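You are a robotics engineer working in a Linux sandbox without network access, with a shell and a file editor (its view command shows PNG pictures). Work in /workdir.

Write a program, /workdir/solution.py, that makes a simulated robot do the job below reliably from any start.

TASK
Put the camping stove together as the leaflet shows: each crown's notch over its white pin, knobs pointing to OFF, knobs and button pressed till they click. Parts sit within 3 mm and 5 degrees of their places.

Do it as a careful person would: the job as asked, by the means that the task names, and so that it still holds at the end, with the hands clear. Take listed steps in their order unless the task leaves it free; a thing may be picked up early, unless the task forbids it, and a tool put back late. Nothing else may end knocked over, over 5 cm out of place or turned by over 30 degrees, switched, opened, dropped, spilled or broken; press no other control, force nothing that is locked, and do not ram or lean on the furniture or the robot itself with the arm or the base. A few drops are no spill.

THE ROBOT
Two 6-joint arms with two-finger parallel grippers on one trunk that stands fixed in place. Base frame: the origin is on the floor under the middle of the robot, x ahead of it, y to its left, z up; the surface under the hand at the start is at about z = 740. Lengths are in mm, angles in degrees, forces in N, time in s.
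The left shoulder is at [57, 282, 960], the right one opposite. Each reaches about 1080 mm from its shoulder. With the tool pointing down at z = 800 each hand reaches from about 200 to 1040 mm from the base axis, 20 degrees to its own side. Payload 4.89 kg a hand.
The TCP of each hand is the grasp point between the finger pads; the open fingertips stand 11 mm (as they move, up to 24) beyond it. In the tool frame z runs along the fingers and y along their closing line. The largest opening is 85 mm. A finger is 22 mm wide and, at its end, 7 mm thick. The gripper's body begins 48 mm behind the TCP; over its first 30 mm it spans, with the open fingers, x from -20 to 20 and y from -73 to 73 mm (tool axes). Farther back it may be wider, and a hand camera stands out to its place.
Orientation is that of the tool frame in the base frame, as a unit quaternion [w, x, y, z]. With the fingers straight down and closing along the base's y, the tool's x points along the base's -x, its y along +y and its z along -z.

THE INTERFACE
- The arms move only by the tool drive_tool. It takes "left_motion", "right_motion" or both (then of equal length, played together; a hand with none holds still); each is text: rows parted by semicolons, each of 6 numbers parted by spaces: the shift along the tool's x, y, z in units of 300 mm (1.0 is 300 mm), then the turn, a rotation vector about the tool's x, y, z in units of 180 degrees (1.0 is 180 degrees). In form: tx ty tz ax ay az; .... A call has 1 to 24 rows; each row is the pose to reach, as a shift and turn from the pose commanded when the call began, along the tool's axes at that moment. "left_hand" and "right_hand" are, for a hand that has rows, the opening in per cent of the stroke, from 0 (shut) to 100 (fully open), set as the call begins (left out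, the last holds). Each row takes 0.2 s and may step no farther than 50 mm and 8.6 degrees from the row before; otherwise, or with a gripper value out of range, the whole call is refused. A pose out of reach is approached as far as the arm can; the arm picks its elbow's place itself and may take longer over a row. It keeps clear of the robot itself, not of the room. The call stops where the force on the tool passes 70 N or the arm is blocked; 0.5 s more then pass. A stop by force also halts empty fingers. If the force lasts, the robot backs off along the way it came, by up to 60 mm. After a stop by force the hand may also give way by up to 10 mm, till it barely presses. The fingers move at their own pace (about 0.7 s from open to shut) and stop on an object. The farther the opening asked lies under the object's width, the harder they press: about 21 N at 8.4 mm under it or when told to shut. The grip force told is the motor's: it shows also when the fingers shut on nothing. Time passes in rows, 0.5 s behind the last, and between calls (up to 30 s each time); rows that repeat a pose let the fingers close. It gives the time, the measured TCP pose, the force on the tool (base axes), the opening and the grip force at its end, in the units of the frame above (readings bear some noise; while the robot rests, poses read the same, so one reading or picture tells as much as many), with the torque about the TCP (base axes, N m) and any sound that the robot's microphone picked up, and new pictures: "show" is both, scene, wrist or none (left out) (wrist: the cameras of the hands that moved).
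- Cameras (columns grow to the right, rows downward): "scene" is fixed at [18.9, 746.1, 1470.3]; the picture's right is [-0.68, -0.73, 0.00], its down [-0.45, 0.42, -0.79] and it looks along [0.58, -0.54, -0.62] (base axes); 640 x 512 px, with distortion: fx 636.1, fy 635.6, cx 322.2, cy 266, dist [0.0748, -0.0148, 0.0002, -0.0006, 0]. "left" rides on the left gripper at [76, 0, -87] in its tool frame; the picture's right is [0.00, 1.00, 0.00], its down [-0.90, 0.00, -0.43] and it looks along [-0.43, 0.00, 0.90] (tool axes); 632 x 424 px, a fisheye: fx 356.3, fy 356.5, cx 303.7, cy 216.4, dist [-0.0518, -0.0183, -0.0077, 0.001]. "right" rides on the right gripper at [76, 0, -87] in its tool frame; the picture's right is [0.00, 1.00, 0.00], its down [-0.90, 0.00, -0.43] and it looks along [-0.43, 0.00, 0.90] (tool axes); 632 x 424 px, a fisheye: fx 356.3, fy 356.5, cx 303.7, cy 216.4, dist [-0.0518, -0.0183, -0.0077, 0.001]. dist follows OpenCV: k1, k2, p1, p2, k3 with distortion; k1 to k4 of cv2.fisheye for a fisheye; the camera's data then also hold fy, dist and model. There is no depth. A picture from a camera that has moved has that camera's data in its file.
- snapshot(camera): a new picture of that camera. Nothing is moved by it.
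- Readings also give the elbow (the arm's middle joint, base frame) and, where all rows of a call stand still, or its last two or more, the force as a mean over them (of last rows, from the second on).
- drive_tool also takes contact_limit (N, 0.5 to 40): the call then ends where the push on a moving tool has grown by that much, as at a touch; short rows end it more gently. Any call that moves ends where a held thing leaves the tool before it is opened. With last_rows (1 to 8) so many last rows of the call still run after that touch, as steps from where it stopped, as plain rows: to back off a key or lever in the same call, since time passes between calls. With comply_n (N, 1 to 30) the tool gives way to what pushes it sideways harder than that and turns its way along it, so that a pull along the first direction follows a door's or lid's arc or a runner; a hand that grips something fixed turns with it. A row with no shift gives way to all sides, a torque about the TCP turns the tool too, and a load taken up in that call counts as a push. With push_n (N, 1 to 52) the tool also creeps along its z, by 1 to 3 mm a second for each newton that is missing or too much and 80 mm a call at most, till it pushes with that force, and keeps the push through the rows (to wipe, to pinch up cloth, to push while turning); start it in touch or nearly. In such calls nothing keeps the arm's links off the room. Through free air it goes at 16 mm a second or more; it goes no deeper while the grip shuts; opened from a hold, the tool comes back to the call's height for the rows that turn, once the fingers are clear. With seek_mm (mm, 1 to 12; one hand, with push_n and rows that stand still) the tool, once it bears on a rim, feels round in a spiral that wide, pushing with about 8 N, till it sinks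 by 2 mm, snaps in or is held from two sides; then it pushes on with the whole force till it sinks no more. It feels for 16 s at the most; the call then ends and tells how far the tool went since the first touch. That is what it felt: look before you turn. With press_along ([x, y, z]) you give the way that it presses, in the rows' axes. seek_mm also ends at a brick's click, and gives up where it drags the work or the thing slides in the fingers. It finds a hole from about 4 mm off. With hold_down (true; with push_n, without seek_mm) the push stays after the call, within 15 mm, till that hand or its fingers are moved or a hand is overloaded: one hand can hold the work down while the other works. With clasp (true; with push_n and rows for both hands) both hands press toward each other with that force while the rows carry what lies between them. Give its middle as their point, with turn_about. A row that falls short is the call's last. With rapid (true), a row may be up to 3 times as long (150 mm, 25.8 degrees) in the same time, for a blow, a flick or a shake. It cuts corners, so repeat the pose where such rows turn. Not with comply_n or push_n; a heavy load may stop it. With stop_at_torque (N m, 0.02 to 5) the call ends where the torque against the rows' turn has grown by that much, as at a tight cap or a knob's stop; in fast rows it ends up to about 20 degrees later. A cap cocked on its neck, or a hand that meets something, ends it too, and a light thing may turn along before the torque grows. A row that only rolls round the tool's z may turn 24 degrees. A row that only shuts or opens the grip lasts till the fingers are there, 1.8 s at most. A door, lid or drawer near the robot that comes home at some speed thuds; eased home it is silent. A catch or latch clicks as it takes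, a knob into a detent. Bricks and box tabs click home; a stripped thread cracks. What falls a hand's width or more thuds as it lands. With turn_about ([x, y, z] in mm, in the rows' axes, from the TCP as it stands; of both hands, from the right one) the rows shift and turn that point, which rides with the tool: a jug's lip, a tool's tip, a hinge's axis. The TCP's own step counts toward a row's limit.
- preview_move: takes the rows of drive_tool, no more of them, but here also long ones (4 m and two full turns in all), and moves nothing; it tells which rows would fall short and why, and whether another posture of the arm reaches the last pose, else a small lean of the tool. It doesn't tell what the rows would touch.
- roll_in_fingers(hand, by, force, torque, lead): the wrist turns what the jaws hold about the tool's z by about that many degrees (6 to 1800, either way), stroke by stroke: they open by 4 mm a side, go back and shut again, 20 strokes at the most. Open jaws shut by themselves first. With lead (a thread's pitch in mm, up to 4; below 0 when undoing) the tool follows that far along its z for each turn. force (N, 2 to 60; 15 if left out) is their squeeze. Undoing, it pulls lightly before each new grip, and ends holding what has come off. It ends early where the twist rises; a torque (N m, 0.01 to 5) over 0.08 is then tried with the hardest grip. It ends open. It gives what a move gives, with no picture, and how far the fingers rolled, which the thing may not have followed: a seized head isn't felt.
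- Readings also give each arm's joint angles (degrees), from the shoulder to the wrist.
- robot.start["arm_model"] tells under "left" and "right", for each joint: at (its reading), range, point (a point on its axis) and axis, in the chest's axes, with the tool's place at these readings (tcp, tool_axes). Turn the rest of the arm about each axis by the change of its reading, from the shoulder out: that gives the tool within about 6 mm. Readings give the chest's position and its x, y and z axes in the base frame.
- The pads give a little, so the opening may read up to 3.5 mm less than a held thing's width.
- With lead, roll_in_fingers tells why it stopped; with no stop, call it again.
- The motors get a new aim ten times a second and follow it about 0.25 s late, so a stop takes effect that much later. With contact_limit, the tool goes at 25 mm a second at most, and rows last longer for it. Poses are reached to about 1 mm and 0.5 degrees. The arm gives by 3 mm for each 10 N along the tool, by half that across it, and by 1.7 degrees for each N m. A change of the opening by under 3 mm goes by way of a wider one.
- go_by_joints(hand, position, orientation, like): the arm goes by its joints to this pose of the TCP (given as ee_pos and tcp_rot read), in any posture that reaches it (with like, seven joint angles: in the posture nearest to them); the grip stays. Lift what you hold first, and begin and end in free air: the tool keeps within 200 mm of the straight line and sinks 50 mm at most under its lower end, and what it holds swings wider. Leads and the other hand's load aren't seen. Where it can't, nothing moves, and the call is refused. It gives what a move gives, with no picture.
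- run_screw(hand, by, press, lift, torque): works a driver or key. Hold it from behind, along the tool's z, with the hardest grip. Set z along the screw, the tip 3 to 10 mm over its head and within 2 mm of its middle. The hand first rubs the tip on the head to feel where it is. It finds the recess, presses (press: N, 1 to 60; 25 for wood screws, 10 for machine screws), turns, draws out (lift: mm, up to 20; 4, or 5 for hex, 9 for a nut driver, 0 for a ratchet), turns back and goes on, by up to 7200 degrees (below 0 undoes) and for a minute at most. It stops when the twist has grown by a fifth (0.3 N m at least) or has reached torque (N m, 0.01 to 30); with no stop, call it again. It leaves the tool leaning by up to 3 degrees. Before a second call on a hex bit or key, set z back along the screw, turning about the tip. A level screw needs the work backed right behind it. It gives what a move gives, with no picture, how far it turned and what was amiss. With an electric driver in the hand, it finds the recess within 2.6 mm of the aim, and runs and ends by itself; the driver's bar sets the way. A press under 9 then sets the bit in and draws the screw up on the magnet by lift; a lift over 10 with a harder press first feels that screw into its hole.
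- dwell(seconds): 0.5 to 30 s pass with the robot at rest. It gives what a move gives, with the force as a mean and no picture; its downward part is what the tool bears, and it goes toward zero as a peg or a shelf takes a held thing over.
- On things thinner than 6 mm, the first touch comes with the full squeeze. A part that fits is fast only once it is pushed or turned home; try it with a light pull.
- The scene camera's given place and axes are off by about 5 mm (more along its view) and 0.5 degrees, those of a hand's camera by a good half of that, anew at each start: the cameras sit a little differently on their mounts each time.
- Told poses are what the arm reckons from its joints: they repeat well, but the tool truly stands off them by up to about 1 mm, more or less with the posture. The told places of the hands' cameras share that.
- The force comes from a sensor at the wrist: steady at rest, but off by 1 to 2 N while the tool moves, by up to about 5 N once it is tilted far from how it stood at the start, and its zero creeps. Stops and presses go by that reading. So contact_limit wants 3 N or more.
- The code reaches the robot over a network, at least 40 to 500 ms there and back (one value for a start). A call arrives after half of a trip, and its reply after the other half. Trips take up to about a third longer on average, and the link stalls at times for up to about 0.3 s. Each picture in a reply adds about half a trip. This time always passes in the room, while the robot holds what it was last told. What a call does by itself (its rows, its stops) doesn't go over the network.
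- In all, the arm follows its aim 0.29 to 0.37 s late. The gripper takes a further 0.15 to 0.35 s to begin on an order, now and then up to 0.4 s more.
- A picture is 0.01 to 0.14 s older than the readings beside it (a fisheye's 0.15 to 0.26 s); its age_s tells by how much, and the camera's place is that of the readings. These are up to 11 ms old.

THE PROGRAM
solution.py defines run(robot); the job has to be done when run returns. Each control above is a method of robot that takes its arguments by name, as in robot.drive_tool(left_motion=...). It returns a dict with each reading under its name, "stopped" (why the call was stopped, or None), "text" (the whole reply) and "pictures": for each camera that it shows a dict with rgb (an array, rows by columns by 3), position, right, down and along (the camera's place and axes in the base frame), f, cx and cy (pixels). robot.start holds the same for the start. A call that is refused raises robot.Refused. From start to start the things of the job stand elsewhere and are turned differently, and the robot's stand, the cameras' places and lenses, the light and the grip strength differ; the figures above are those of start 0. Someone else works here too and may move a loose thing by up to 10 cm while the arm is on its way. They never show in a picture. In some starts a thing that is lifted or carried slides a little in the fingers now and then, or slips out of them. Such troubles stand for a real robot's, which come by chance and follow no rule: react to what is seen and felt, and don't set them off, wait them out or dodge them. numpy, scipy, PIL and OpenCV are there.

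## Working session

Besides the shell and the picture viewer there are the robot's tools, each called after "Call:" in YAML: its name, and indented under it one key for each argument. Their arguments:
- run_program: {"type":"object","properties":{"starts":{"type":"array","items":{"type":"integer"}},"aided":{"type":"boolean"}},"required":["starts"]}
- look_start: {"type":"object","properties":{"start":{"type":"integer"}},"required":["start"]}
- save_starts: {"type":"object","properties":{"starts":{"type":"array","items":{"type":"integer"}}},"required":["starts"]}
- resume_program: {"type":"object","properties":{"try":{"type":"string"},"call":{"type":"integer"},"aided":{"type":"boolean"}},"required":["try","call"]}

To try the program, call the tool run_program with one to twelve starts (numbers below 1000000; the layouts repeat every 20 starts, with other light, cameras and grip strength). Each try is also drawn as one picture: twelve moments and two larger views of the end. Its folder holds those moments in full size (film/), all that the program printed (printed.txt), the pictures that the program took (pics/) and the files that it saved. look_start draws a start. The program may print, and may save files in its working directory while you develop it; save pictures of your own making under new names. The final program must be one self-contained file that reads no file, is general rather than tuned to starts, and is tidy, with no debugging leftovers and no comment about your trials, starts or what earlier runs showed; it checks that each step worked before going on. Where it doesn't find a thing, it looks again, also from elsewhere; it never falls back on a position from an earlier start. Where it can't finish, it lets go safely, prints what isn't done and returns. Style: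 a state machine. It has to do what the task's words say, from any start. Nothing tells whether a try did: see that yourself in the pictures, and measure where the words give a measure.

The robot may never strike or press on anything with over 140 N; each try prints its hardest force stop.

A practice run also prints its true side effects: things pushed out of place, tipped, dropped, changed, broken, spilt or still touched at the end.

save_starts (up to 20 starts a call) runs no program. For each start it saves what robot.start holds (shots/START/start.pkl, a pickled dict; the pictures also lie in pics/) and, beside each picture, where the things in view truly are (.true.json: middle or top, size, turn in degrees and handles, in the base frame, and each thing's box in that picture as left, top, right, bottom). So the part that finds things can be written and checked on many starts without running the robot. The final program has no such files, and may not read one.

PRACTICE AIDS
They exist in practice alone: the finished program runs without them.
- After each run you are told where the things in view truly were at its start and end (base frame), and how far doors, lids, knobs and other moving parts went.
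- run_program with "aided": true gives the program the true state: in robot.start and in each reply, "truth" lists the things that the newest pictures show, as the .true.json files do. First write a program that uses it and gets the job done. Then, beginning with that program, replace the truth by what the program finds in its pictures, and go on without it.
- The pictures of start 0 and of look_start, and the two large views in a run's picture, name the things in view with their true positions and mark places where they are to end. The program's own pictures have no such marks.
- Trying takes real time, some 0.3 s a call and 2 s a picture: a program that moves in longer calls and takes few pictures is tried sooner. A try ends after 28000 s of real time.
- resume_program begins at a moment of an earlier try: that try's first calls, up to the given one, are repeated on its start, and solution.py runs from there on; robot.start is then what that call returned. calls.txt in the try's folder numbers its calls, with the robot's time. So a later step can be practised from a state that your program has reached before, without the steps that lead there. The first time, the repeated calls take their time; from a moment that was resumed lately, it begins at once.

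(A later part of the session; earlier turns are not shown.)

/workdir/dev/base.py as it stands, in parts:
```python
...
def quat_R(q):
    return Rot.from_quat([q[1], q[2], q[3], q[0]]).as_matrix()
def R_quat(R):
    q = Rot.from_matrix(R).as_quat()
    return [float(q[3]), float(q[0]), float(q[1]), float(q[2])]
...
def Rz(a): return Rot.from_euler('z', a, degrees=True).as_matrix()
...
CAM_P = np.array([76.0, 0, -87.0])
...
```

```bash
cd /workdir; python3 - <<'E'
import sys; sys.path.insert(0,'dev')
from base import *
np.set_printoptions(precision=2,suppress=True,linewidth=200)
S=pickle.load(open('runs/005_start3/shots.pkl','rb'))
for i,p in enumerate(S):
    R=quat_R(p['quat']); t=p['tcp']
    C=np.c_[p['right'],p['down'],p['along']]
    print(i,p['name'],p['side'],R.T@(p['position']-t), Rot.from_matrix(R.T@C@np.array([[0,-.9022,-.4313],[1,0,0],[0,-.4313,.9022]]).T).as_rotvec(degrees=True),p['joints'], [t['centre'] for t in p['truth'] if t['name']=='large burner cover'])
def cr(i,w=110,h=80,cx=310,cy=216,sc=2.8):
    im=S[i]['rgb'][::-1,::-1,::-1][424-cy-h:424-cy+h,632-cx-w:632-cx+w]
    return cv2.resize(im,None,fx=sc,fy=sc,interpolation=cv2.INTER_CUBIC)
cv2.imwrite('dev/m.png',np.vstack([np.hstack([cr(i) for i in r]) for r in [(9,10,16),(18,24,26),(30,23,25)]]))
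cv2.imwrite('dev/m2.png',np.vstack([np.hstack([cr(i,40,35,304,216,8) for i in r]) for r in [(11,12),(13,14)]]))
cv2.imwrite('dev/m3.png',np.vstack([np.hstack([cr(i,150,100,304,216,2.5) for i in r]) for r in [(20,22),(27,28)]]))
E
```

```text
0 stove left [ 77.71  -0.81 -86.78] [ 0.04 -0.1   0.02] [24.3, 43.5, 0.0, 51.1, 71.3, 80.1, 22.1] [[629.0, -260.0, 747.0]]
1 stove left [ 77.45  -0.58 -87.39] [ 0.06 -0.12 -0.03] [31.0, 22.5, 0.0, 87.8, 110.2, 89.8, 30.8] [[629.0, -260.0, 747.0]]
2 stove left [ 76.42  -1.49 -87.3 ] [-0.09  0.04 -0.01] [29.9, 29.9, 0.0, 74.1, 95.2, 94.8, -29.7] [[629.0, -260.0, 747.0]]
3 stove left [ 75.29  -0.79 -87.36] [-0.14  0.15 -0.12] [31.0, 28.0, 0.0, 79.1, 106.7, 100.0, -88.9] [[629.0, -260.0, 747.0]]
4 stove left [ 75.34   0.31 -87.57] [0.03 0.26 0.01] [30.2, 26.0, 0.0, 84.4, 117.9, 96.4, -140.2] [[629.0, -260.0, 747.0]]
5 stove left [ 76.35  -1.13 -87.34] [-0.15 -0.02 -0.04] [37.8, 40.6, 0.0, 57.8, 82.5, 109.7, -49.4] [[629.0, -260.0, 747.0]]
6 stove left [ 77.5   -0.65 -87.26] [ 0.03 -0.13 -0.02] [27.9, 29.3, 0.0, 75.1, 95.5, 85.2, 27.6] [[629.0, -260.0, 747.0]]
7 stove left [ 77.52   0.63 -87.31] [ 0.16  0.1  -0.03] [26.9, 26.7, 0.0, 81.0, 107.0, 80.1, 86.7] [[629.0, -260.0, 747.0]]
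8 stove left [ 76.45   1.11 -87.29] [ 0.15  0.18 -0.  ] [27.5, 25.1, 0.0, 85.6, 118.1, 83.3, 138.1] [[629.0, -260.0, 747.0]]
9 burner left [ 76.88  -0.5  -88.07] [ 0.04 -0.06 -0.06] [26.1, 28.5, 0.0, 116.8, 177.5, 104.6, 21.9] [[629.0, -260.0, 747.0]]
10 burner left [ 76.97  -0.4  -87.76] [ 0.   -0.05 -0.04] [41.7, 40.7, 0.0, 91.8, 160.1, 112.4, 36.1] [[629.0, -260.0, 747.0]]
11 stem left [ 76.68  -0.52 -87.88] [-0.01 -0.06 -0.1 ] [33.1, 25.3, 0.0, 130.5, 188.9, 109.5, 27.3] [[629.0, -260.0, 747.0]]
12 stem left [ 77.    -0.2  -88.13] [ 0.11 -0.06 -0.02] [42.3, 30.4, 0.0, 118.3, 178.7, 114.4, 35.8] [[629.0, -260.0, 747.0]]
13 stem left [ 75.85  -1.3  -87.11] [-0.16 -0.03  0.  ] [20.9, 20.8, 0.0, 114.4, 138.9, 80.5, -68.7] [[629.0, -260.0, 747.0]]
14 stem left [ 74.94   0.34 -87.54] [-0.09  0.25 -0.02] [25.1, 20.8, 0.0, 112.7, 133.5, 90.0, -145.1] [[629.0, -260.0, 747.0]]
15 crown left [ 75.45  -1.01 -87.51] [-0.11  0.15 -0.04] [17.7, 13.1, 0.0, 135.2, 148.3, 89.9, -72.5] [[629.0, -260.0, 747.0]]
16 crown left [ 75.14  -1.12 -86.94] [-0.11  0.06  0.03] [-15.9, 16.2, 0.0, 148.5, 149.2, 47.3, -112.0] [[629.0, -260.0, 747.0]]
17 cover left [ 76.78  -0.95 -87.24] [-0.03 -0.05 -0.03] [4.1, 17.1, 0.0, 126.8, 143.6, 89.9, -26.0] [[629.0, -260.0, 747.0]]
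18 cover left [ 76.3   -0.97 -87.59] [-0.06 -0.05  0.05] [-17.2, 41.1, 0.0, 158.7, 234.0, 59.0, -37.3] [[629.0, -260.0, 747.0]]
19 supp left [ 77.5   -0.55 -87.4 ] [ 0.02 -0.09 -0.01] [-14.5, 18.9, 0.0, 114.6, 133.6, 90.0, -14.6] [[629.0, -260.0, 747.0]]
20 supp left [ 76.82  -0.5  -87.79] [ 0.06 -0.13 -0.09] [-25.8, 33.2, 0.0, 150.9, 226.2, 72.1, -18.8] [[629.0, -260.0, 747.0]]
21 dish left [ 77.19  -1.11 -87.3 ] [-0.04 -0.14 -0.04] [-9.3, 45.6, 0.0, 75.8, 121.4, 90.0, -29.3] [[629.0, -260.0, 747.0]]
22 dish left [ 76.64  -0.96 -87.46] [-0.05 -0.16 -0.06] [-19.1, 41.7, 0.0, 109.8, 184.2, 66.0, -32.3] [[629.0, -260.0, 747.0]]
23 button right [ 76.28   0.19 -85.63] [ 0.08 -0.06  0.02] [7.3, 63.0, 0.0, 43.7, 97.3, 93.9, -22.3] [[629.0, -260.0, 747.0]]
24 button right [ 76.92  -0.27 -85.88] [-0.01 -0.07 -0.12] [0.1, 47.9, 0.0, 93.7, 172.8, 73.4, -25.2] [[629.0, -260.0, 747.0]]
25 knob right [ 76.44   0.03 -86.04] [ 0.08 -0.05  0.03] [3.9, 70.5, 0.0, 25.7, 87.3, 94.4, -25.8] [[629.0, -260.0, 747.0]]
26 knob right [ 77.     0.28 -86.21] [ 0.04 -0.02 -0.06] [-4.5, 49.3, 0.0, 87.8, 167.1, 71.0, -29.1] [[629.0, -260.0, 747.0]]
27 coverL right [ 76.57  -0.14 -85.77] [ 0.06 -0.05 -0.03] [3.2, 32.7, 0.0, 96.2, 118.9, 91.1, -6.9] [[717.0, -261.0, 747.0]]
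28 coverL right [ 76.76  -0.19 -85.58] [ 0.04 -0.1  -0.05] [1.4, 24.7, 0.0, 120.6, 160.0, 87.8, -8.5] [[717.0, -261.0, 747.0]]
29 crownS right [ 76.16  -0.14 -85.68] [ 0.08  0.1  -0.02] [29.4, 15.8, 0.0, 130.5, 141.1, 98.5, -60.2] [[717.0, -261.0, 747.0]]
30 crownS right [ 76.74   0.02 -86.33] [ 0.11  0.11 -0.09] [-4.3, 12.0, 0.0, 151.2, 160.1, 55.1, -95.5] [[717.0, -261.0, 747.0]]
```

View /workdir/dev/m.png

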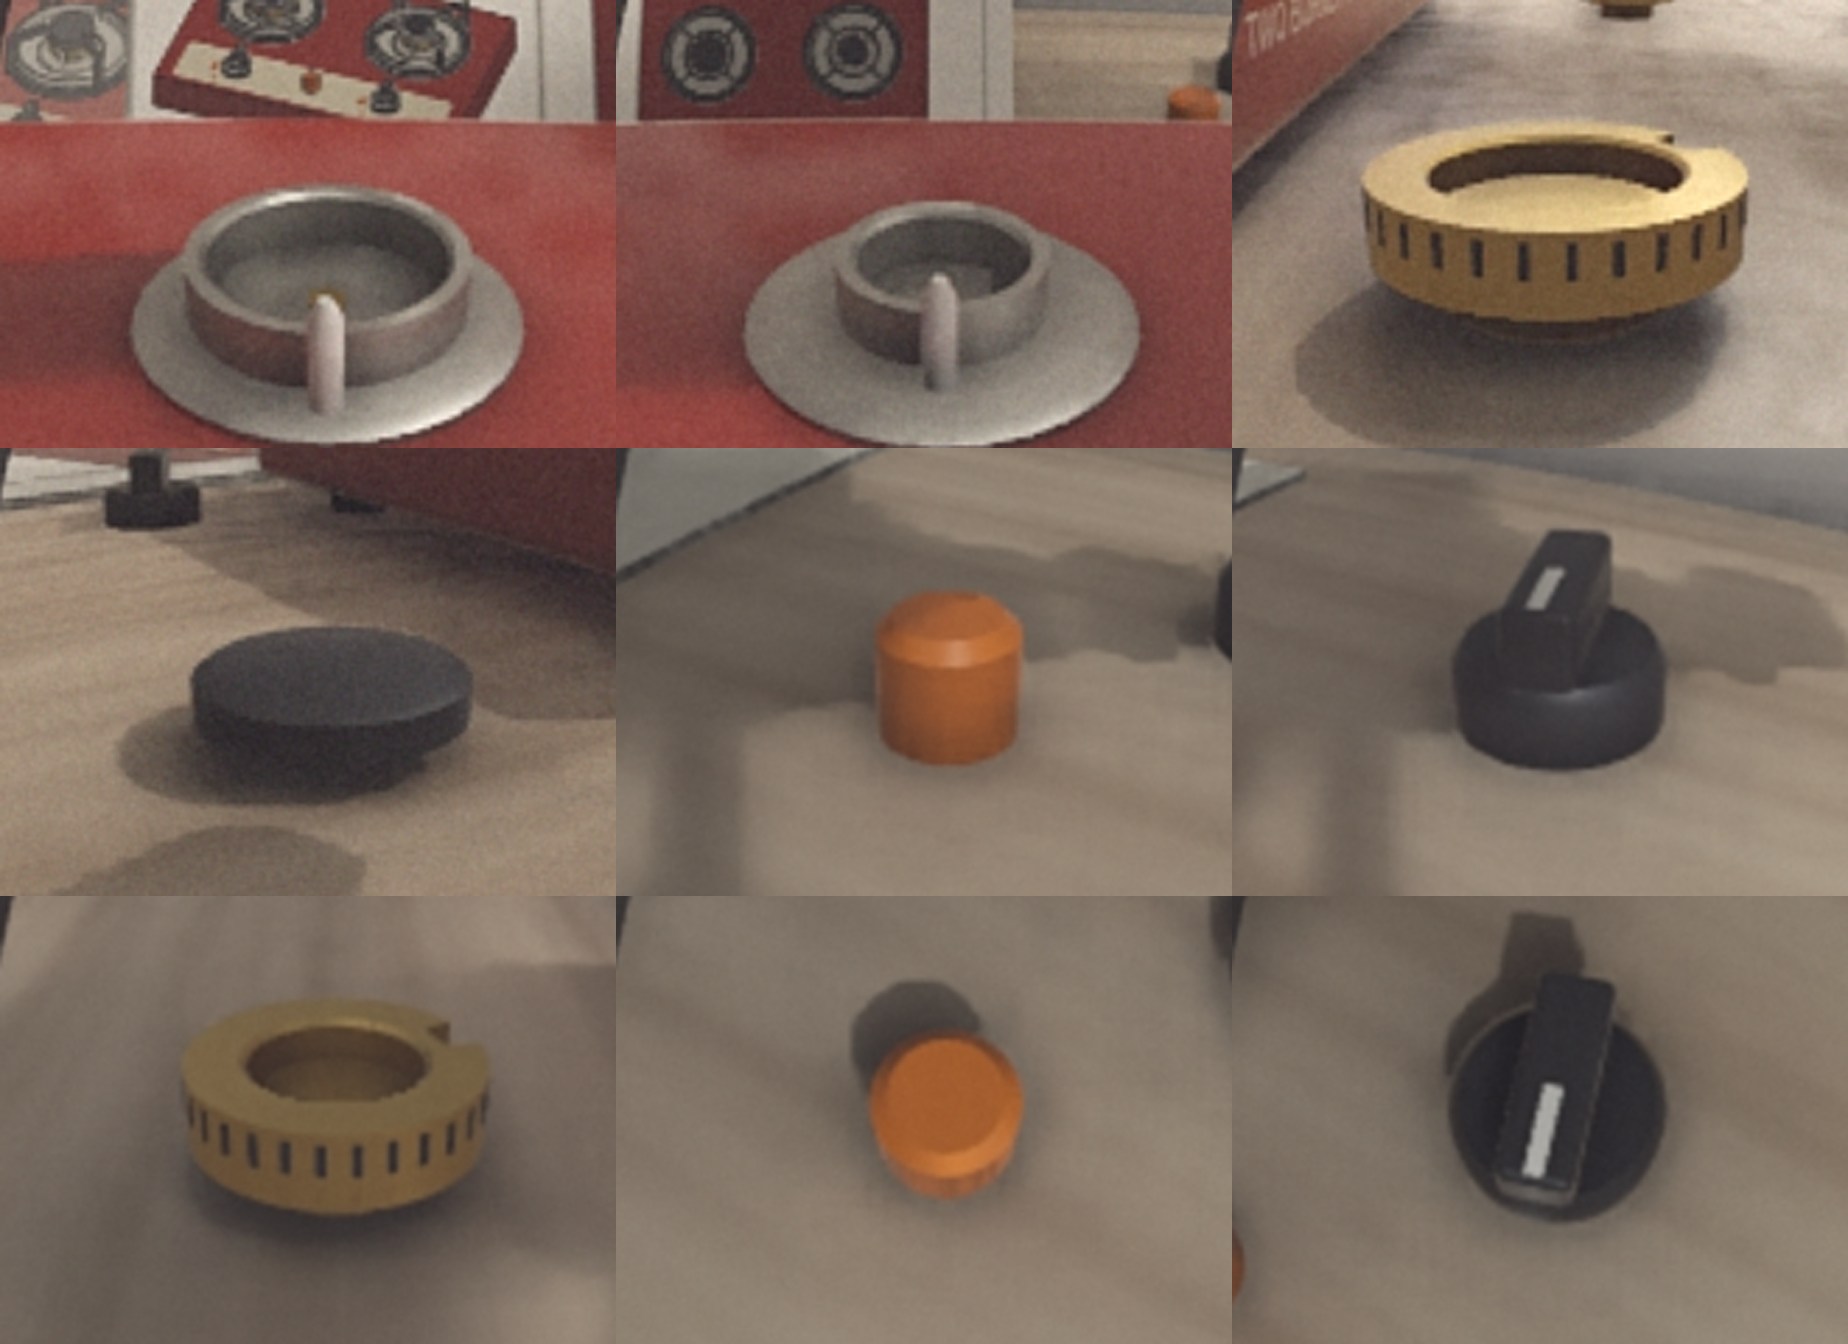

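View /workdir/dev/m2.png

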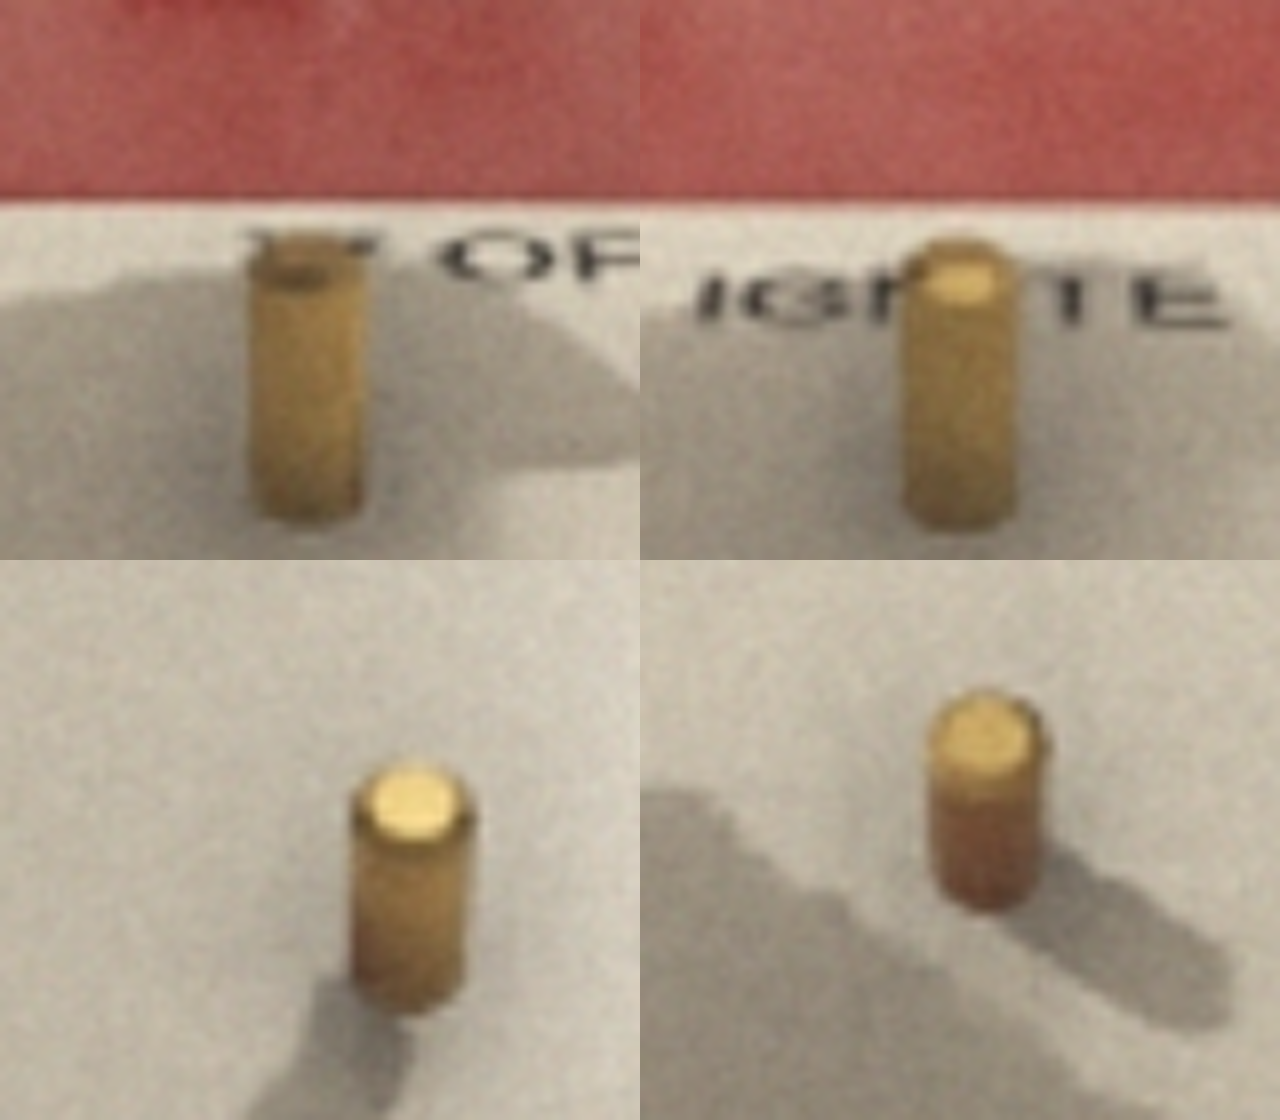

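View /workdir/dev/m3.png

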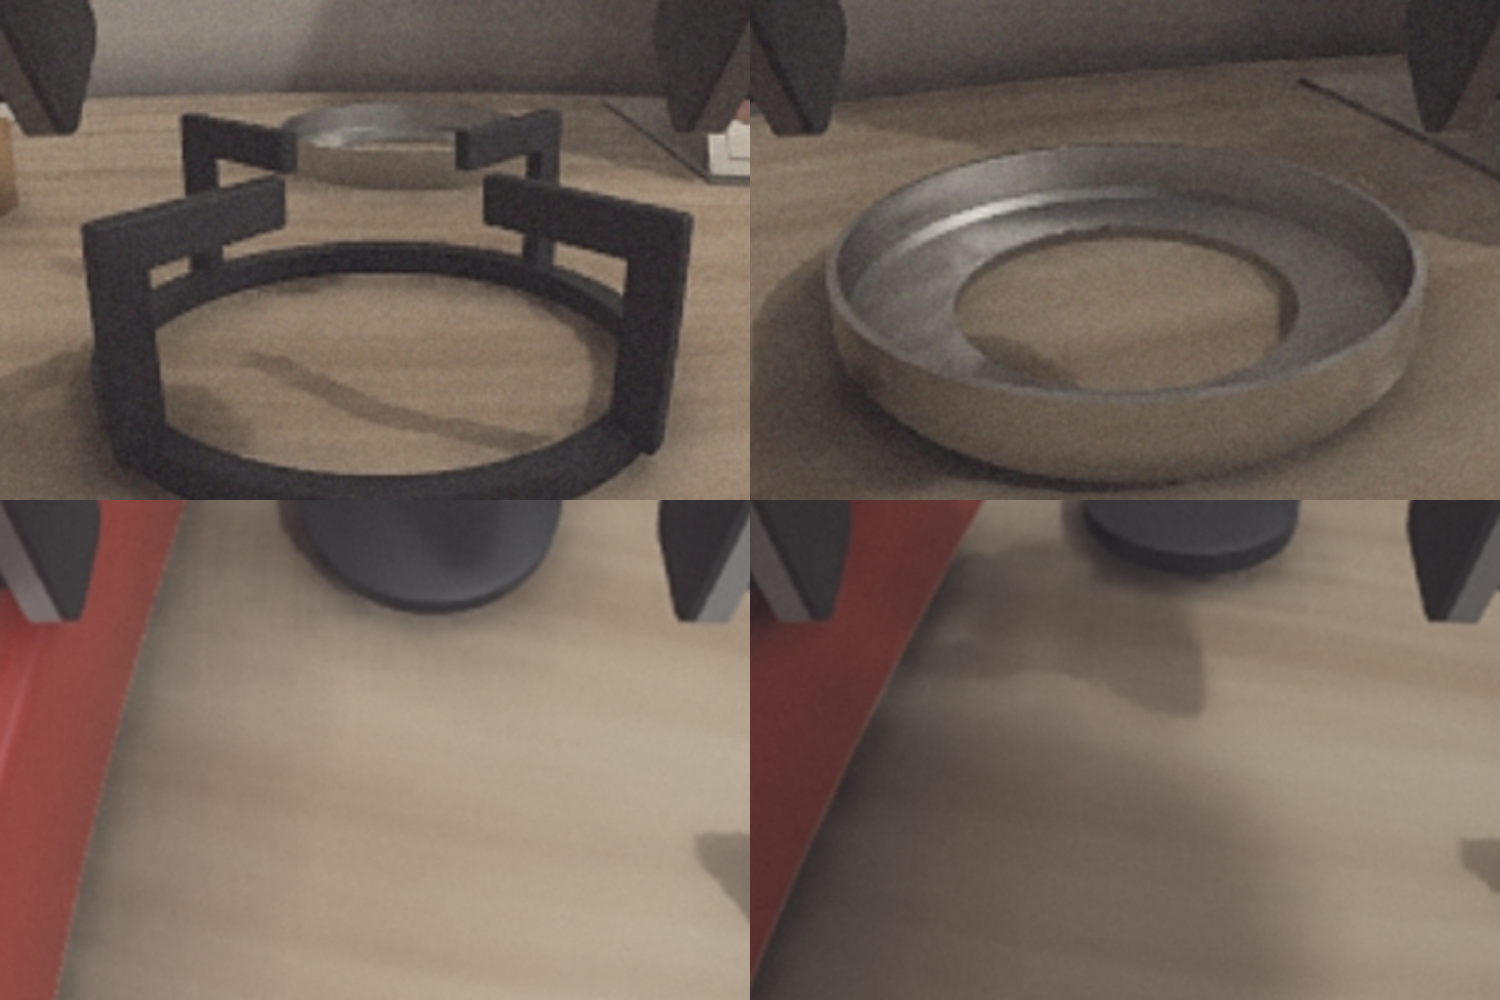

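```bash
cd /workdir; cat > dev/vis0.py <<'E'
import sys; sys.path.insert(0,'/workdir/dev')
from base import *
from scipy.ndimage import map_coordinates, gaussian_filter
from scipy.optimize import least_squares
np.set_printoptions(precision=2,suppress=True,linewidth=200)
CAM_R=np.array([[0,-.9022,-.4313],[1,0,0],[0,-.4313,.9022]])
def proj(p,X,mount=np.zeros(6),told=False):
    if told:
        C=np.c_[p['right'],p['down'],p['along']]; R=C@CAM_R.T; P=p['position']+R@mount[:3]
    else:
        R=quat_R(p['quat']); P=p['tcp']+R@(CAM_P+mount[:3])
    C=R@Rot.from_rotvec(mount[3:],degrees=True).as_matrix()@CAM_R
    q=(X-P)@C
    r=np.hypot(q[...,0],q[...,1])+1e-9; th=np.arctan2(r,q[...,2]); k=p['dist']
    t2=th*th; d=th*(1+t2*(k[0]+t2*(k[1]+t2*(k[2]+t2*k[3]))))/r
    return np.stack([p['cx']+p['f']*d*q[...,0],p['cy']+p['fy']*d*q[...,1]],-1)
def ortho(p,x0,x1,y0,y1,z,res,mount=np.zeros(6),told=True):
    xs=np.arange(x1,x0,-res); ys=np.arange(y1,y0,-res)
    X=np.stack(np.broadcast_arrays(xs[:,None],ys[None,:],z),-1).astype(float)
    uv=proj(p,X,mount,told).astype(np.float32)
    return cv2.remap(p['rgb'],uv[...,0],uv[...,1],cv2.INTER_CUBIC)
def fingermask(p):
    m=np.zeros(p['rgb'].shape[:2],np.uint8)
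    cv2.fillPoly(m,[np.array([[150,252],[200,252],[212,300],[190,395],[440,395],[405,300],[420,252],[465,252],[500,320],[580,320],[632,380],[632,424],[0,424],[0,380],[30,320],[115,320]])],1)
    yy,xx=np.mgrid[:424,:632]; m[np.hypot(xx-p['cx'],yy-p['cy'])>325]=1
    return m
def search(p,uv,n,rng,sign=None):
    if 'lg' not in p:
        p['lg']=gaussian_filter(p['rgb'].astype(np.float32),(0.7,0.7,0)); p['fm']=fingermask(p)
    s=np.arange(-rng-1,rng+1.01,0.25); t=np.c_[-n[:,1],n[:,0]]
    prof=0
    for k in (-1,0,1):
        Q=(uv[:,None]+s[None,:,None]*n[:,None]+k*t[:,None]).astype(np.float32)
        prof=prof+np.stack([map_coordinates(p['lg'][...,c],[Q[...,1],Q[...,0]],order=1,mode='nearest') for c in range(3)],-1)/3
    g=prof[:,4:]-prof[:,:-4]; s=s[2:-2]
    m=np.linalg.norm(g,axis=-1) if sign is None else np.einsum('nsc,nc->ns',g,sign)
    m=gaussian_filter(m,(0,1.5))
    j=m.argmax(1); ok=(j>0)&(j<len(s)-1); j=np.clip(j,1,len(s)-2); i=np.arange(len(j))
    a,b,c=m[i,j-1],m[i,j],m[i,j+1]; off=s[j]+0.25*0.5*(a-c)/np.minimum(a-2*b+c,-1e-6)
    ui=np.round(uv).astype(int); ins=(ui[:,0]>4)&(ui[:,0]<627)&(ui[:,1]>4)&(ui[:,1]<419)
    ok&=ins&(p['fm'][np.clip(ui[:,1],0,423),np.clip(ui[:,0],0,631)]==0)&(b>3)
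    return off,b,ok
def circ(r,z,n=48,c=(0,0),a0=0,a1=360,ry=None):
    a=np.radians(a0+(np.arange(n)+.5)*(a1-a0)/n); ry=ry or r
    return np.c_[c[0]+r*np.cos(a),c[1]+ry*np.sin(a),np.full(n,z)],np.c_[-r*np.sin(a),ry*np.cos(a),0*a]/r
def line(a,b,n,m=0.1):
    a,b=np.array(a,float),np.array(b,float); t=np.linspace(m,1-m,n)[:,None]
    return a+(b-a)*t,np.tile((b-a)/np.linalg.norm(b-a),(n,1))
def bundle(views,model,g0,free,rngs=(6,4,2.5,2,2),told=True,prior=None,verbose=True):
    """model(g,view)->list of (X,T) in base frame; g dict; g['m0..5'] mount"""
    g=dict(g0)
    def mnt(g,v): return np.array([g.get(v['side'][0]+'m%d'%i,0.) for i in range(6)])
    def pts(g,v):
        E=model(g,v); return np.vstack([e[0] for e in E]),np.vstack([e[1] for e in E])
    for rng in rngs:
        M=[]
        for v in views:
            X,T=pts(g,v); uv=proj(v,X,mnt(g,v),told); t=proj(v,X+0.1*T,mnt(g,v),told)-uv
            t/=np.linalg.norm(t,axis=1)[:,None]; n=np.c_[t[:,1],-t[:,0]]
            off,b,ok=search(v,uv,n,rng); M.append((uv+off[:,None]*n,n,ok))
        def res(x):
            h=dict(g); h.update(zip(free,x))
            r=[np.sum((proj(v,pts(h,v)[0],mnt(h,v),told)-q)*n,1)[ok] for v,(q,n,ok) in zip(views,M)]
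            return np.concatenate(r+[np.array([(h[k]-g0.get(k,0))*(prior or {}).get(k,0.02) for k in free])])
        s=least_squares(res,[g.get(k,0.) for k in free],loss='cauchy',f_scale=max(0.35,rng/5),max_nfev=15)
        g.update(zip(free,s.x))
    if verbose:
        print('median res',np.median(np.abs(s.fun)).round(3),len(s.fun)); print({k:round(float(g[k]),2) for k in free})
    return g
def overlay(v,model,g,sc=3,told=True,pad=15):
    m=np.array([g.get(v['side'][0]+'m%d'%i,0.) for i in range(6)])
    uv=proj(v,np.vstack([e[0] for e in model(g,v)]),m,told)
    im=cv2.resize(v['rgb'][...,::-1],None,fx=sc,fy=sc,interpolation=cv2.INTER_CUBIC)
    for u in (uv+.5)*sc-.5: cv2.circle(im,tuple(np.round(u).astype(int)),1,(0,255,0),-1)
    lo=np.maximum(uv.min(0)-pad,0).astype(int)*sc; hi=(uv.max(0)+pad).astype(int)*sc
    return im[lo[1]:hi[1],lo[0]:hi[0]][::-1,::-1]
def tile(ims,cols,out):
    h=max(i.shape[0] for i in ims);w=max(i.shape[1] for i in ims)
    ims=[cv2.copyMakeBorder(i,0,h-i.shape[0],0,w-i.shape[1],0) for i in ims]
    while len(ims)%cols: ims.append(ims[0]*0)
    cv2.imwrite(out,np.vstack([np.hstack(ims[i:i+cols]) for i in range(0,len(ims),cols)]))
E
cat > dev/meas1.py <<'E'
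from vis0 import *
S=pickle.load(open('/workdir/runs/005_start3/shots.pkl','rb'))
# stove frame: X = towards back (base +x here), Y = left
def model(g,v):
    z=0
    E=[line((g['pb'],g['pw'],z),(g['pb'],-g['pw'],z),40,.04),line((g['pf'],g['pw'],z),(g['pf'],-g['pw'],z),40,.04),
       line((g['pb'],g['pw'],z),(g['pf'],g['pw'],z),12,.15),line((g['pb'],-g['pw'],z),(g['pf'],-g['pw'],z),12,.15)]
    for s in (1,-1):
        E.append(circ(g['br'],g['bz'],40,(g['bx'],s*g['by'])))
        if g.get('all'):
            y=s*g['ky']
            E.append(circ(g['f1a'],0,16,(g['f1x'],y+g['f1y']),ry=g['f1b']))
            E.append(circ(g['f2a'],0,12,(g['f2x'],y+g['f2y']),ry=g['f2b']))
            a,b,c=(g['t0'],y,0),(g['t1'],y+g['tw'],0),(g['t1'],y-g['tw'],0)
            E+=[line(a,b,3,.3),line(b,c,3,.3),line(c,a,3,.3)]
    R=Rz(g['yaw']); o=np.array([g['x'],g['y'],g['z']])
    return [(X@R.T+o,T@R.T) for X,T in E]
g0=dict(x=595,y=-20,z=800,yaw=0,pb=-50,pf=-126,pw=175,br=31,bz=1,bx=40,by=95)
if __name__=='__main__':
    for told in (True,False):
        g=bundle(S[:9],model,g0,['z','yaw','pb','pf','pw','br','bx','by','y']+['lm%d'%i for i in range(6)],rngs=(9,7,4,2.5,2),told=told)
    im=ortho(S[0],455,735,-215,175,g['z'],0.25,np.array([g['lm%d'%i] for i in range(6)]),False)[...,::-1].copy()
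    for x in range(-130,140,10): cv2.putText(im,str(x),(0,int((735-595-x)*4)+4),0,.4,(0,255,0)); cv2.line(im,(35,int((735-595-x)*4)),(45,int((735-595-x)*4)),(0,255,0))
    for y in range(-190,200,10): cv2.putText(im,str(y),(int((175+20-y)*4)-12,1115),0,.35,(0,255,0)); cv2.line(im,(int((195-y)*4),1090),(int((195-y)*4),1100),(0,255,0))
    cv2.imwrite('/workdir/dev/m.png',im)
E
cd dev; time python3 meas1.py
```

```text
median res 0.183 1199
{'z': 801.93, 'yaw': 0.08, 'pb': -63.84, 'pf': -134.04, 'pw': 180.24, 'br': 28.15, 'bx': 32.39, 'by': 97.73, 'y': -20.99, 'lm0': 7.31, 'lm1': -0.87, 'lm2': -19.47, 'lm3': -0.16, 'lm4': -0.34, 'lm5': -0.51}
median res 0.18 1222
{'z': 802.11, 'yaw': 0.41, 'pb': -82.95, 'pf': -181.64, 'pw': 253.35, 'br': 39.76, 'bx': 51.98, 'by': 137.46, 'y': -20.2, 'lm0': 60.91, 'lm1': -1.61, 'lm2': -133.34, 'lm3': -0.05, 'lm4': -0.19, 'lm5': -0.85}
real	0m6.246s
user	0m11.090s
sys	0m0.309s
```

View /workdir/dev/m.png

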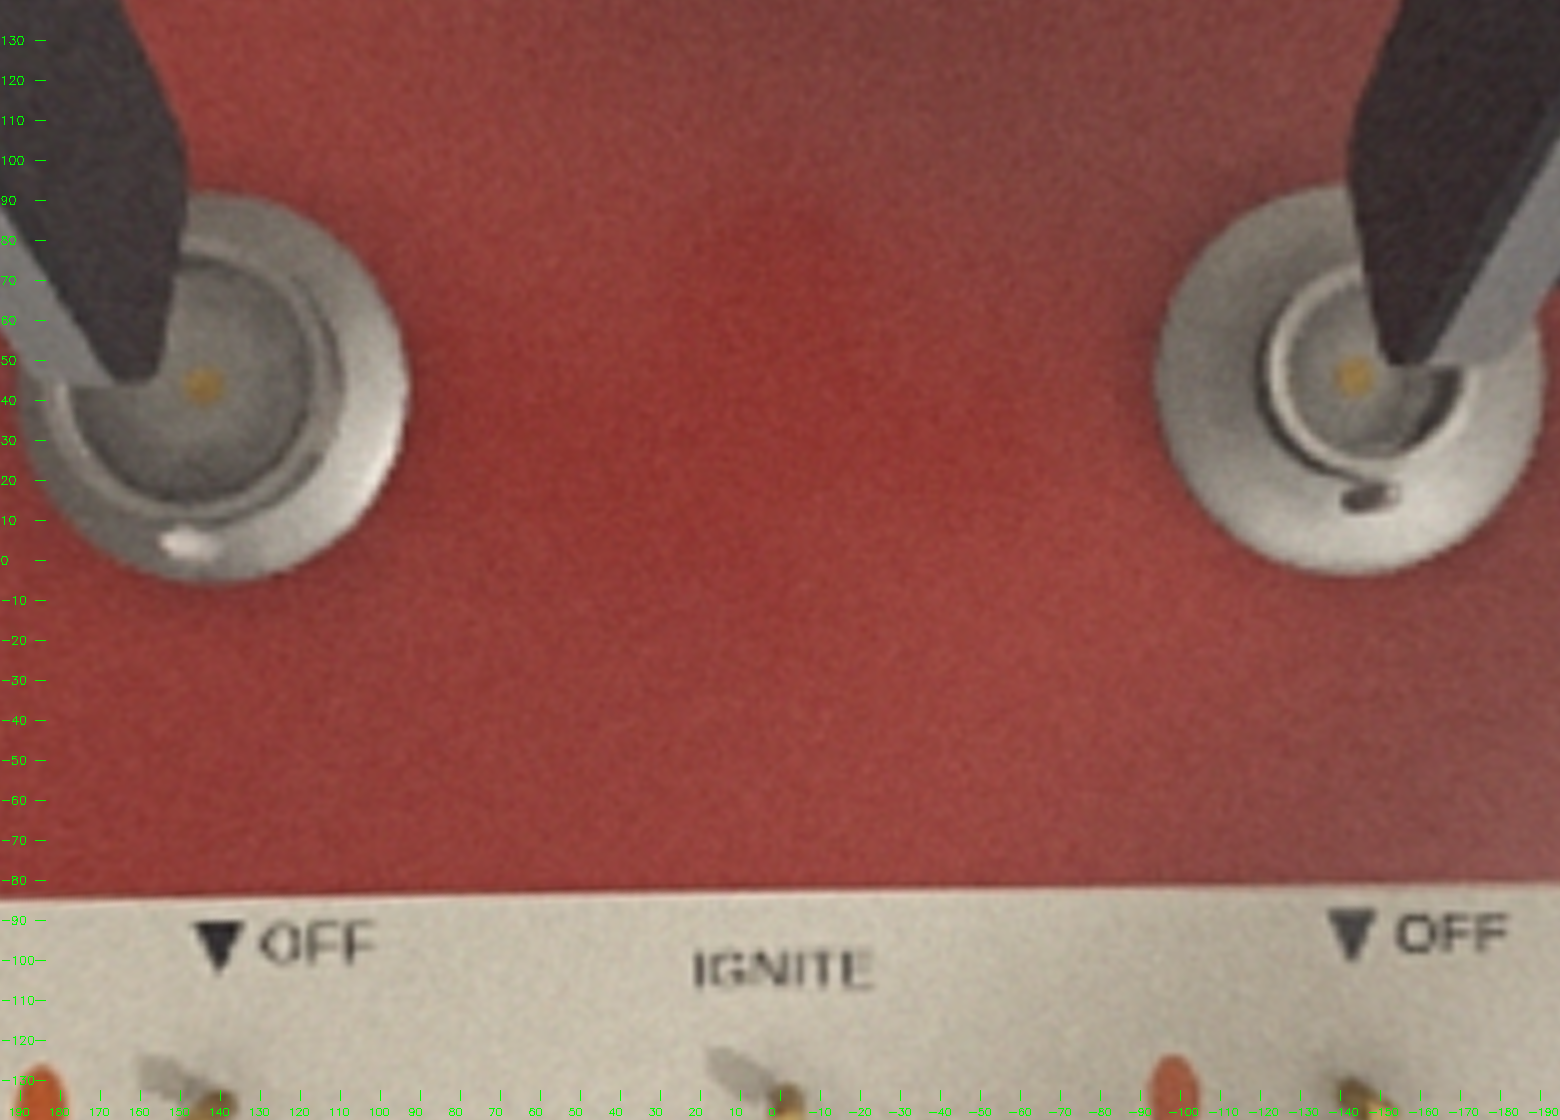

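```bash
cd /workdir/dev; cat > meas2.py <<'E'
from meas1 import *
M=['lm%d'%i for i in range(6)]
g0.update(pb=-60,pf=-126,pw=172,br=32,bx=28,by=95)
g=bundle(S[:9],model,g0,['yaw','pb','pf','pw','br','bx','by','y'],rngs=(9,7,4),told=True)
for told in (True,False):
    h=bundle(S[:15],model,g,['z','yaw','pb','pf','pw','br','bx','by','y','bz']+M,rngs=(9,7,4,2.5,2),told=told,prior={k:0.3 for k in M})
g=h
pickle.dump(g,open('g1.pkl','wb'))
im=ortho(S[0],455,735,-215,175,g['z'],0.25,np.array([g['lm%d'%i] for i in range(6)]),False)[...,::-1].copy()
for x in range(-130,140,10): cv2.putText(im,str(x),(0,int((735-595-x)*4)+4),0,.4,(0,255,0)); cv2.line(im,(35,int((735-595-x)*4)),(45,int((735-595-x)*4)),(0,255,0))
for y in range(-190,200,10): cv2.putText(im,str(y),(int((175+20-y)*4)-12,1115),0,.35,(0,255,0)); cv2.line(im,(int((195-y)*4),1090),(int((195-y)*4),1100),(0,255,0))
cv2.imwrite('/workdir/dev/m.png',im)
E
time python3 meas2.py
```

```text
median res 1.15 1123
{'yaw': -0.38, 'pb': -63.45, 'pf': -129.31, 'pw': 169.3, 'br': 30.41, 'bx': 21.74, 'by': 92.43, 'y': -22.55}
median res 0.207 2077
{'z': 802.07, 'yaw': -0.38, 'pb': -61.22, 'pf': -127.38, 'pw': 170.01, 'br': 32.36, 'bx': 23.82, 'by': 94.98, 'y': -20.95, 'bz': 1.89, 'lm0': 0.11, 'lm1': -0.24, 'lm2': -3.49, 'lm3': -0.26, 'lm4': -0.4, 'lm5': -0.04}
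median res 0.201 2075
{'z': 802.42, 'yaw': -0.4, 'pb': -60.79, 'pf': -127.05, 'pw': 170.08, 'br': 32.37, 'bx': 24.17, 'by': 94.98, 'y': -20.34, 'bz': 1.75, 'lm0': -0.22, 'lm1': -0.64, 'lm2': -4.65, 'lm3': -0.29, 'lm4': -0.15, 'lm5': -0.07}
real	0m5.933s
user	0m9.745s
sys	0m0.325s
```

View /workdir/dev/m.png

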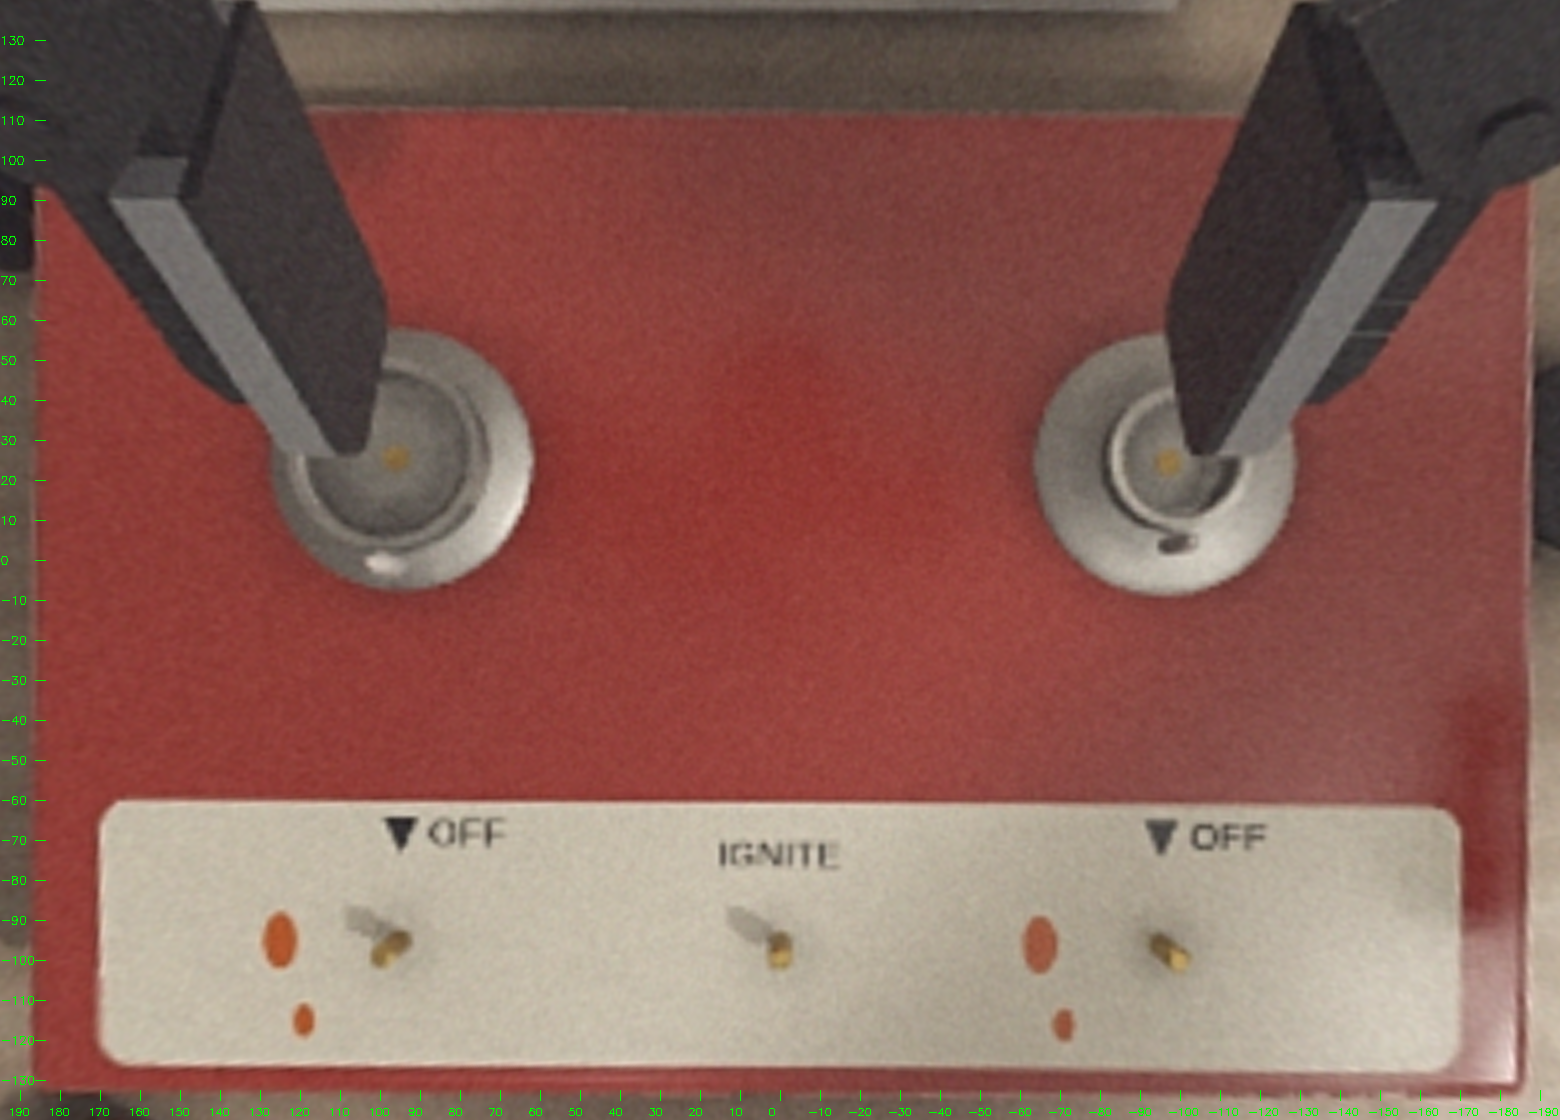

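```bash
cd /workdir/dev; cat > meas3.py <<'E'
from vis0 import *
import meas1
S=meas1.S
g=pickle.load(open('g1.pkl','rb'))
M=['lm%d'%i for i in range(6)]
g.update(all=1,ky=95,f1x=-95.5,f1y=30,f1a=4.3,f1b=7,f2x=-115.5,f2y=24,f2a=2.7,f2b=4.2,t0=-73,t1=-64.5,tw=4)
g['f1a'],g['f1b']=7,4.3; g['f2a'],g['f2b']=4.2,2.7
g.update(sx=-95.5,sr=3,sh=14,cuL=22,ciL=18.5,cuS=16,ciS=12.5,ch=15,pxL=25,pxS=19,pr=2.4)
def sil(c,r,z0,z1,cam,n=6):
    d=np.array([c[0]-cam[0],c[1]-cam[1]]); d/=np.linalg.norm(d); t=np.array([-d[1],d[0]])*r
    return [line((c[0]+s*t[0],c[1]+s*t[1],z0),(c[0]+s*t[0],c[1]+s*t[1],z1),n) for s in (1,-1)], np.degrees(np.arctan2(d[1],d[0]))
def model(g,v):
    E=meas1.model(g,v); F=[]
    R=Rz(g['yaw']); o=np.array([g['x'],g['y'],g['z']]); cam=R.T@(v['position']-o)
    if v['name'] in('stem',):
        for y in (95,0,-95):
            if np.hypot(cam[1]-y,0)>90: continue
            e,a=sil((g['sx'],y),g['sr'],1,12,cam); F+=e
            F.append(circ(g['sr'],0,5,(g['sx'],y),a+130,a+230)); F.append(circ(g['sr']-.7,g['sh'],5,(g['sx'],y),a-40,a+40))
    if v['name'] in('burner',):
        k,y=('L',95) if cam[1]>0 else ('S',-95)
        F.append(circ(g['cu'+k],g['ch'],16,(g['bx'],y),-70,70)); F.append(circ(g['ci'+k],g['ch'],36,(g['bx'],y)))
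        F+=sil((g['bx']-g['px'+k],y),g['pr'],5,16,cam)[0]
    return E+[(X@R.T+o,T@R.T) for X,T in F]
free=['z','yaw','pb','pf','pw','br','bx','by','y','bz','ky','f1x','f1y','f1a','f1b','f2x','f2y','f2a','f2b','t0','t1','tw','sx','sr','sh','cuL','ciL','cuS','ciS','ch','pr']
g=bundle(S[:15],model,g,free+M,rngs=(4,2.5,2),told=False,prior={k:0.1 for k in M})
pickle.dump(g,open('g2.pkl','wb'))
# per-view corrections
for it in range(3):
  for i,v in enumerate(S[:15]):
    h=bundle([v],model,g,M,rngs=(3,2),told=False,verbose=False,prior={k:0.3 for k in M})
    d=np.array([h[k]-g[k] for k in M]); R=quat_R(v['quat'])
    if it==0: print(i,R@d[:3],R@d[3:])
    v['tcp']=v['tcp']+R@(d[:3]+CAM_P-Rot.from_rotvec(d[3:],degrees=True).apply(CAM_P)); v['quat']=R_quat(R@Rot.from_rotvec(d[3:],degrees=True).as_matrix())
  g=bundle(S[:15],model,g,[f for f in free if f not in('z','yaw','y','by','bx')],rngs=(2,),told=False)
pickle.dump(g,open('g3.pkl','wb'))
tile([overlay(S[i],model,g,2,False) for i in (9,10,11,13)],2,'m.png')
E
time python3 meas3.py
```

```text
median res 0.199 3137
{'z': 802.34, 'yaw': -0.42, 'pb': -60.79, 'pf': -127.06, 'pw': 170.07, 'br': 32.38, 'bx': 24.18, 'by': 94.99, 'y': -20.3, 'bz': 1.79, 'ky': 94.96, 'f1x': -95.96, 'f1y': 30.01, 'f1a': 6.92, 'f1b': 4.14, 'f2x': -115.99, 'f2y': 23.95, 'f2a': 3.89, 'f2b': 2.55, 't0': -74.59, 't1': -64.83, 'tw': 4.26, 'sx': -95.73, 'sr': 2.91, 'sh': 15.44, 'cuL': 23.96, 'ciL': 19.35, 'cuS': 18.62, 'ciS': 13.46, 'ch': 12.82, 'pr': 2.5, 'lm0': -0.15, 'lm1': -0.59, 'lm2': -4.6, 'lm3': -0.3, 'lm4': -0.16, 'lm5': -0.05}
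0 [-0.26  0.67 -0.18] [-0.08 -0.   -0.1 ]
1 [-0.22  0.42 -0.18] [-0.1  -0.13  0.02]
2 [ 0.37 -0.17  0.13] [ 0.04  0.12 -0.03]
3 [ 0.21 -0.25 -0.03] [0.04 0.01 0.04]
4 [ 0.03 -0.04  0.13] [ 0.06 -0.03 -0.08]
5 [ 0.22 -0.19 -0.08] [ 0.01  0.04 -0.02]
6 [-0.12  0.24 -0.08] [-0.02 -0.06  0.02]
7 [-1.53 -0.6   0.04] [ 0.07 -0.26  0.03]
8 [-1.02 -0.1   0.29] [ 0.03 -0.24  0.02]
9 [-0.09  0.2  -0.03] [-0.07 -0.07 -0.02]
10 [-0.09 -0.24 -0.23] [ 0.04 -0.05  0.04]
11 [-0.26 -0.38  0.15] [0.02 0.03 0.14]
12 [ 0.05  0.09 -0.08] [-0.02 -0.03 -0.02]
13 [ 0.09  0.29 -0.17] [-0.13  0.03 -0.02]
14 [-0.19 -0.2   0.43] [ 0.02 -0.11 -0.05]
median res 0.104 3125
{'pb': -60.81, 'pf': -127.08, 'pw': 170.06, 'br': 32.38, 'bz': 1.79, 'ky': 94.95, 'f1x': -95.95, 'f1y': 30.01, 'f1a': 6.91, 'f1b': 4.14, 'f2x': -115.97, 'f2y': 23.95, 'f2a': 3.9, 'f2b': 2.56, 't0': -74.57, 't1': -64.81, 'tw': 4.22, 'sx': -95.74, 'sr': 2.91, 'sh': 15.43, 'cuL': 24.05, 'ciL': 19.36, 'cuS': 18.45, 'ciS': 13.36, 'ch': 12.83, 'pr': 2.5}
median res 0.104 3127
{'pb': -60.81, 'pf': -127.08, 'pw': 170.05, 'br': 32.38, 'bz': 1.79, 'ky': 94.94, 'f1x': -95.95, 'f1y': 30.01, 'f1a': 6.91, 'f1b': 4.14, 'f2x': -115.97, 'f2y': 23.95, 'f2a': 3.9, 'f2b': 2.56, 't0': -74.57, 't1': -64.82, 'tw': 4.22, 'sx': -95.75, 'sr': 2.91, 'sh': 15.43, 'cuL': 24.1, 'ciL': 19.37, 'cuS': 18.39, 'ciS': 13.34, 'ch': 12.82, 'pr': 2.51}
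median res 0.104 3127
{'pb': -60.81, 'pf': -127.07, 'pw': 170.04, 'br': 32.38, 'bz': 1.79, 'ky': 94.93, 'f1x': -95.95, 'f1y': 30.0, 'f1a': 6.91, 'f1b': 4.14, 'f2x': -115.97, 'f2y': 23.95, 'f2a': 3.9, 'f2b': 2.56, 't0': -74.57, 't1': -64.82, 'tw': 4.22, 'sx': -95.75, 'sr': 2.91, 'sh': 15.43, 'cuL': 24.1, 'ciL': 19.37, 'cuS': 18.36, 'ciS': 13.34, 'ch': 12.82, 'pr': 2.51}
real	0m12.763s
user	0m15.957s
sys	0m0.112s
```

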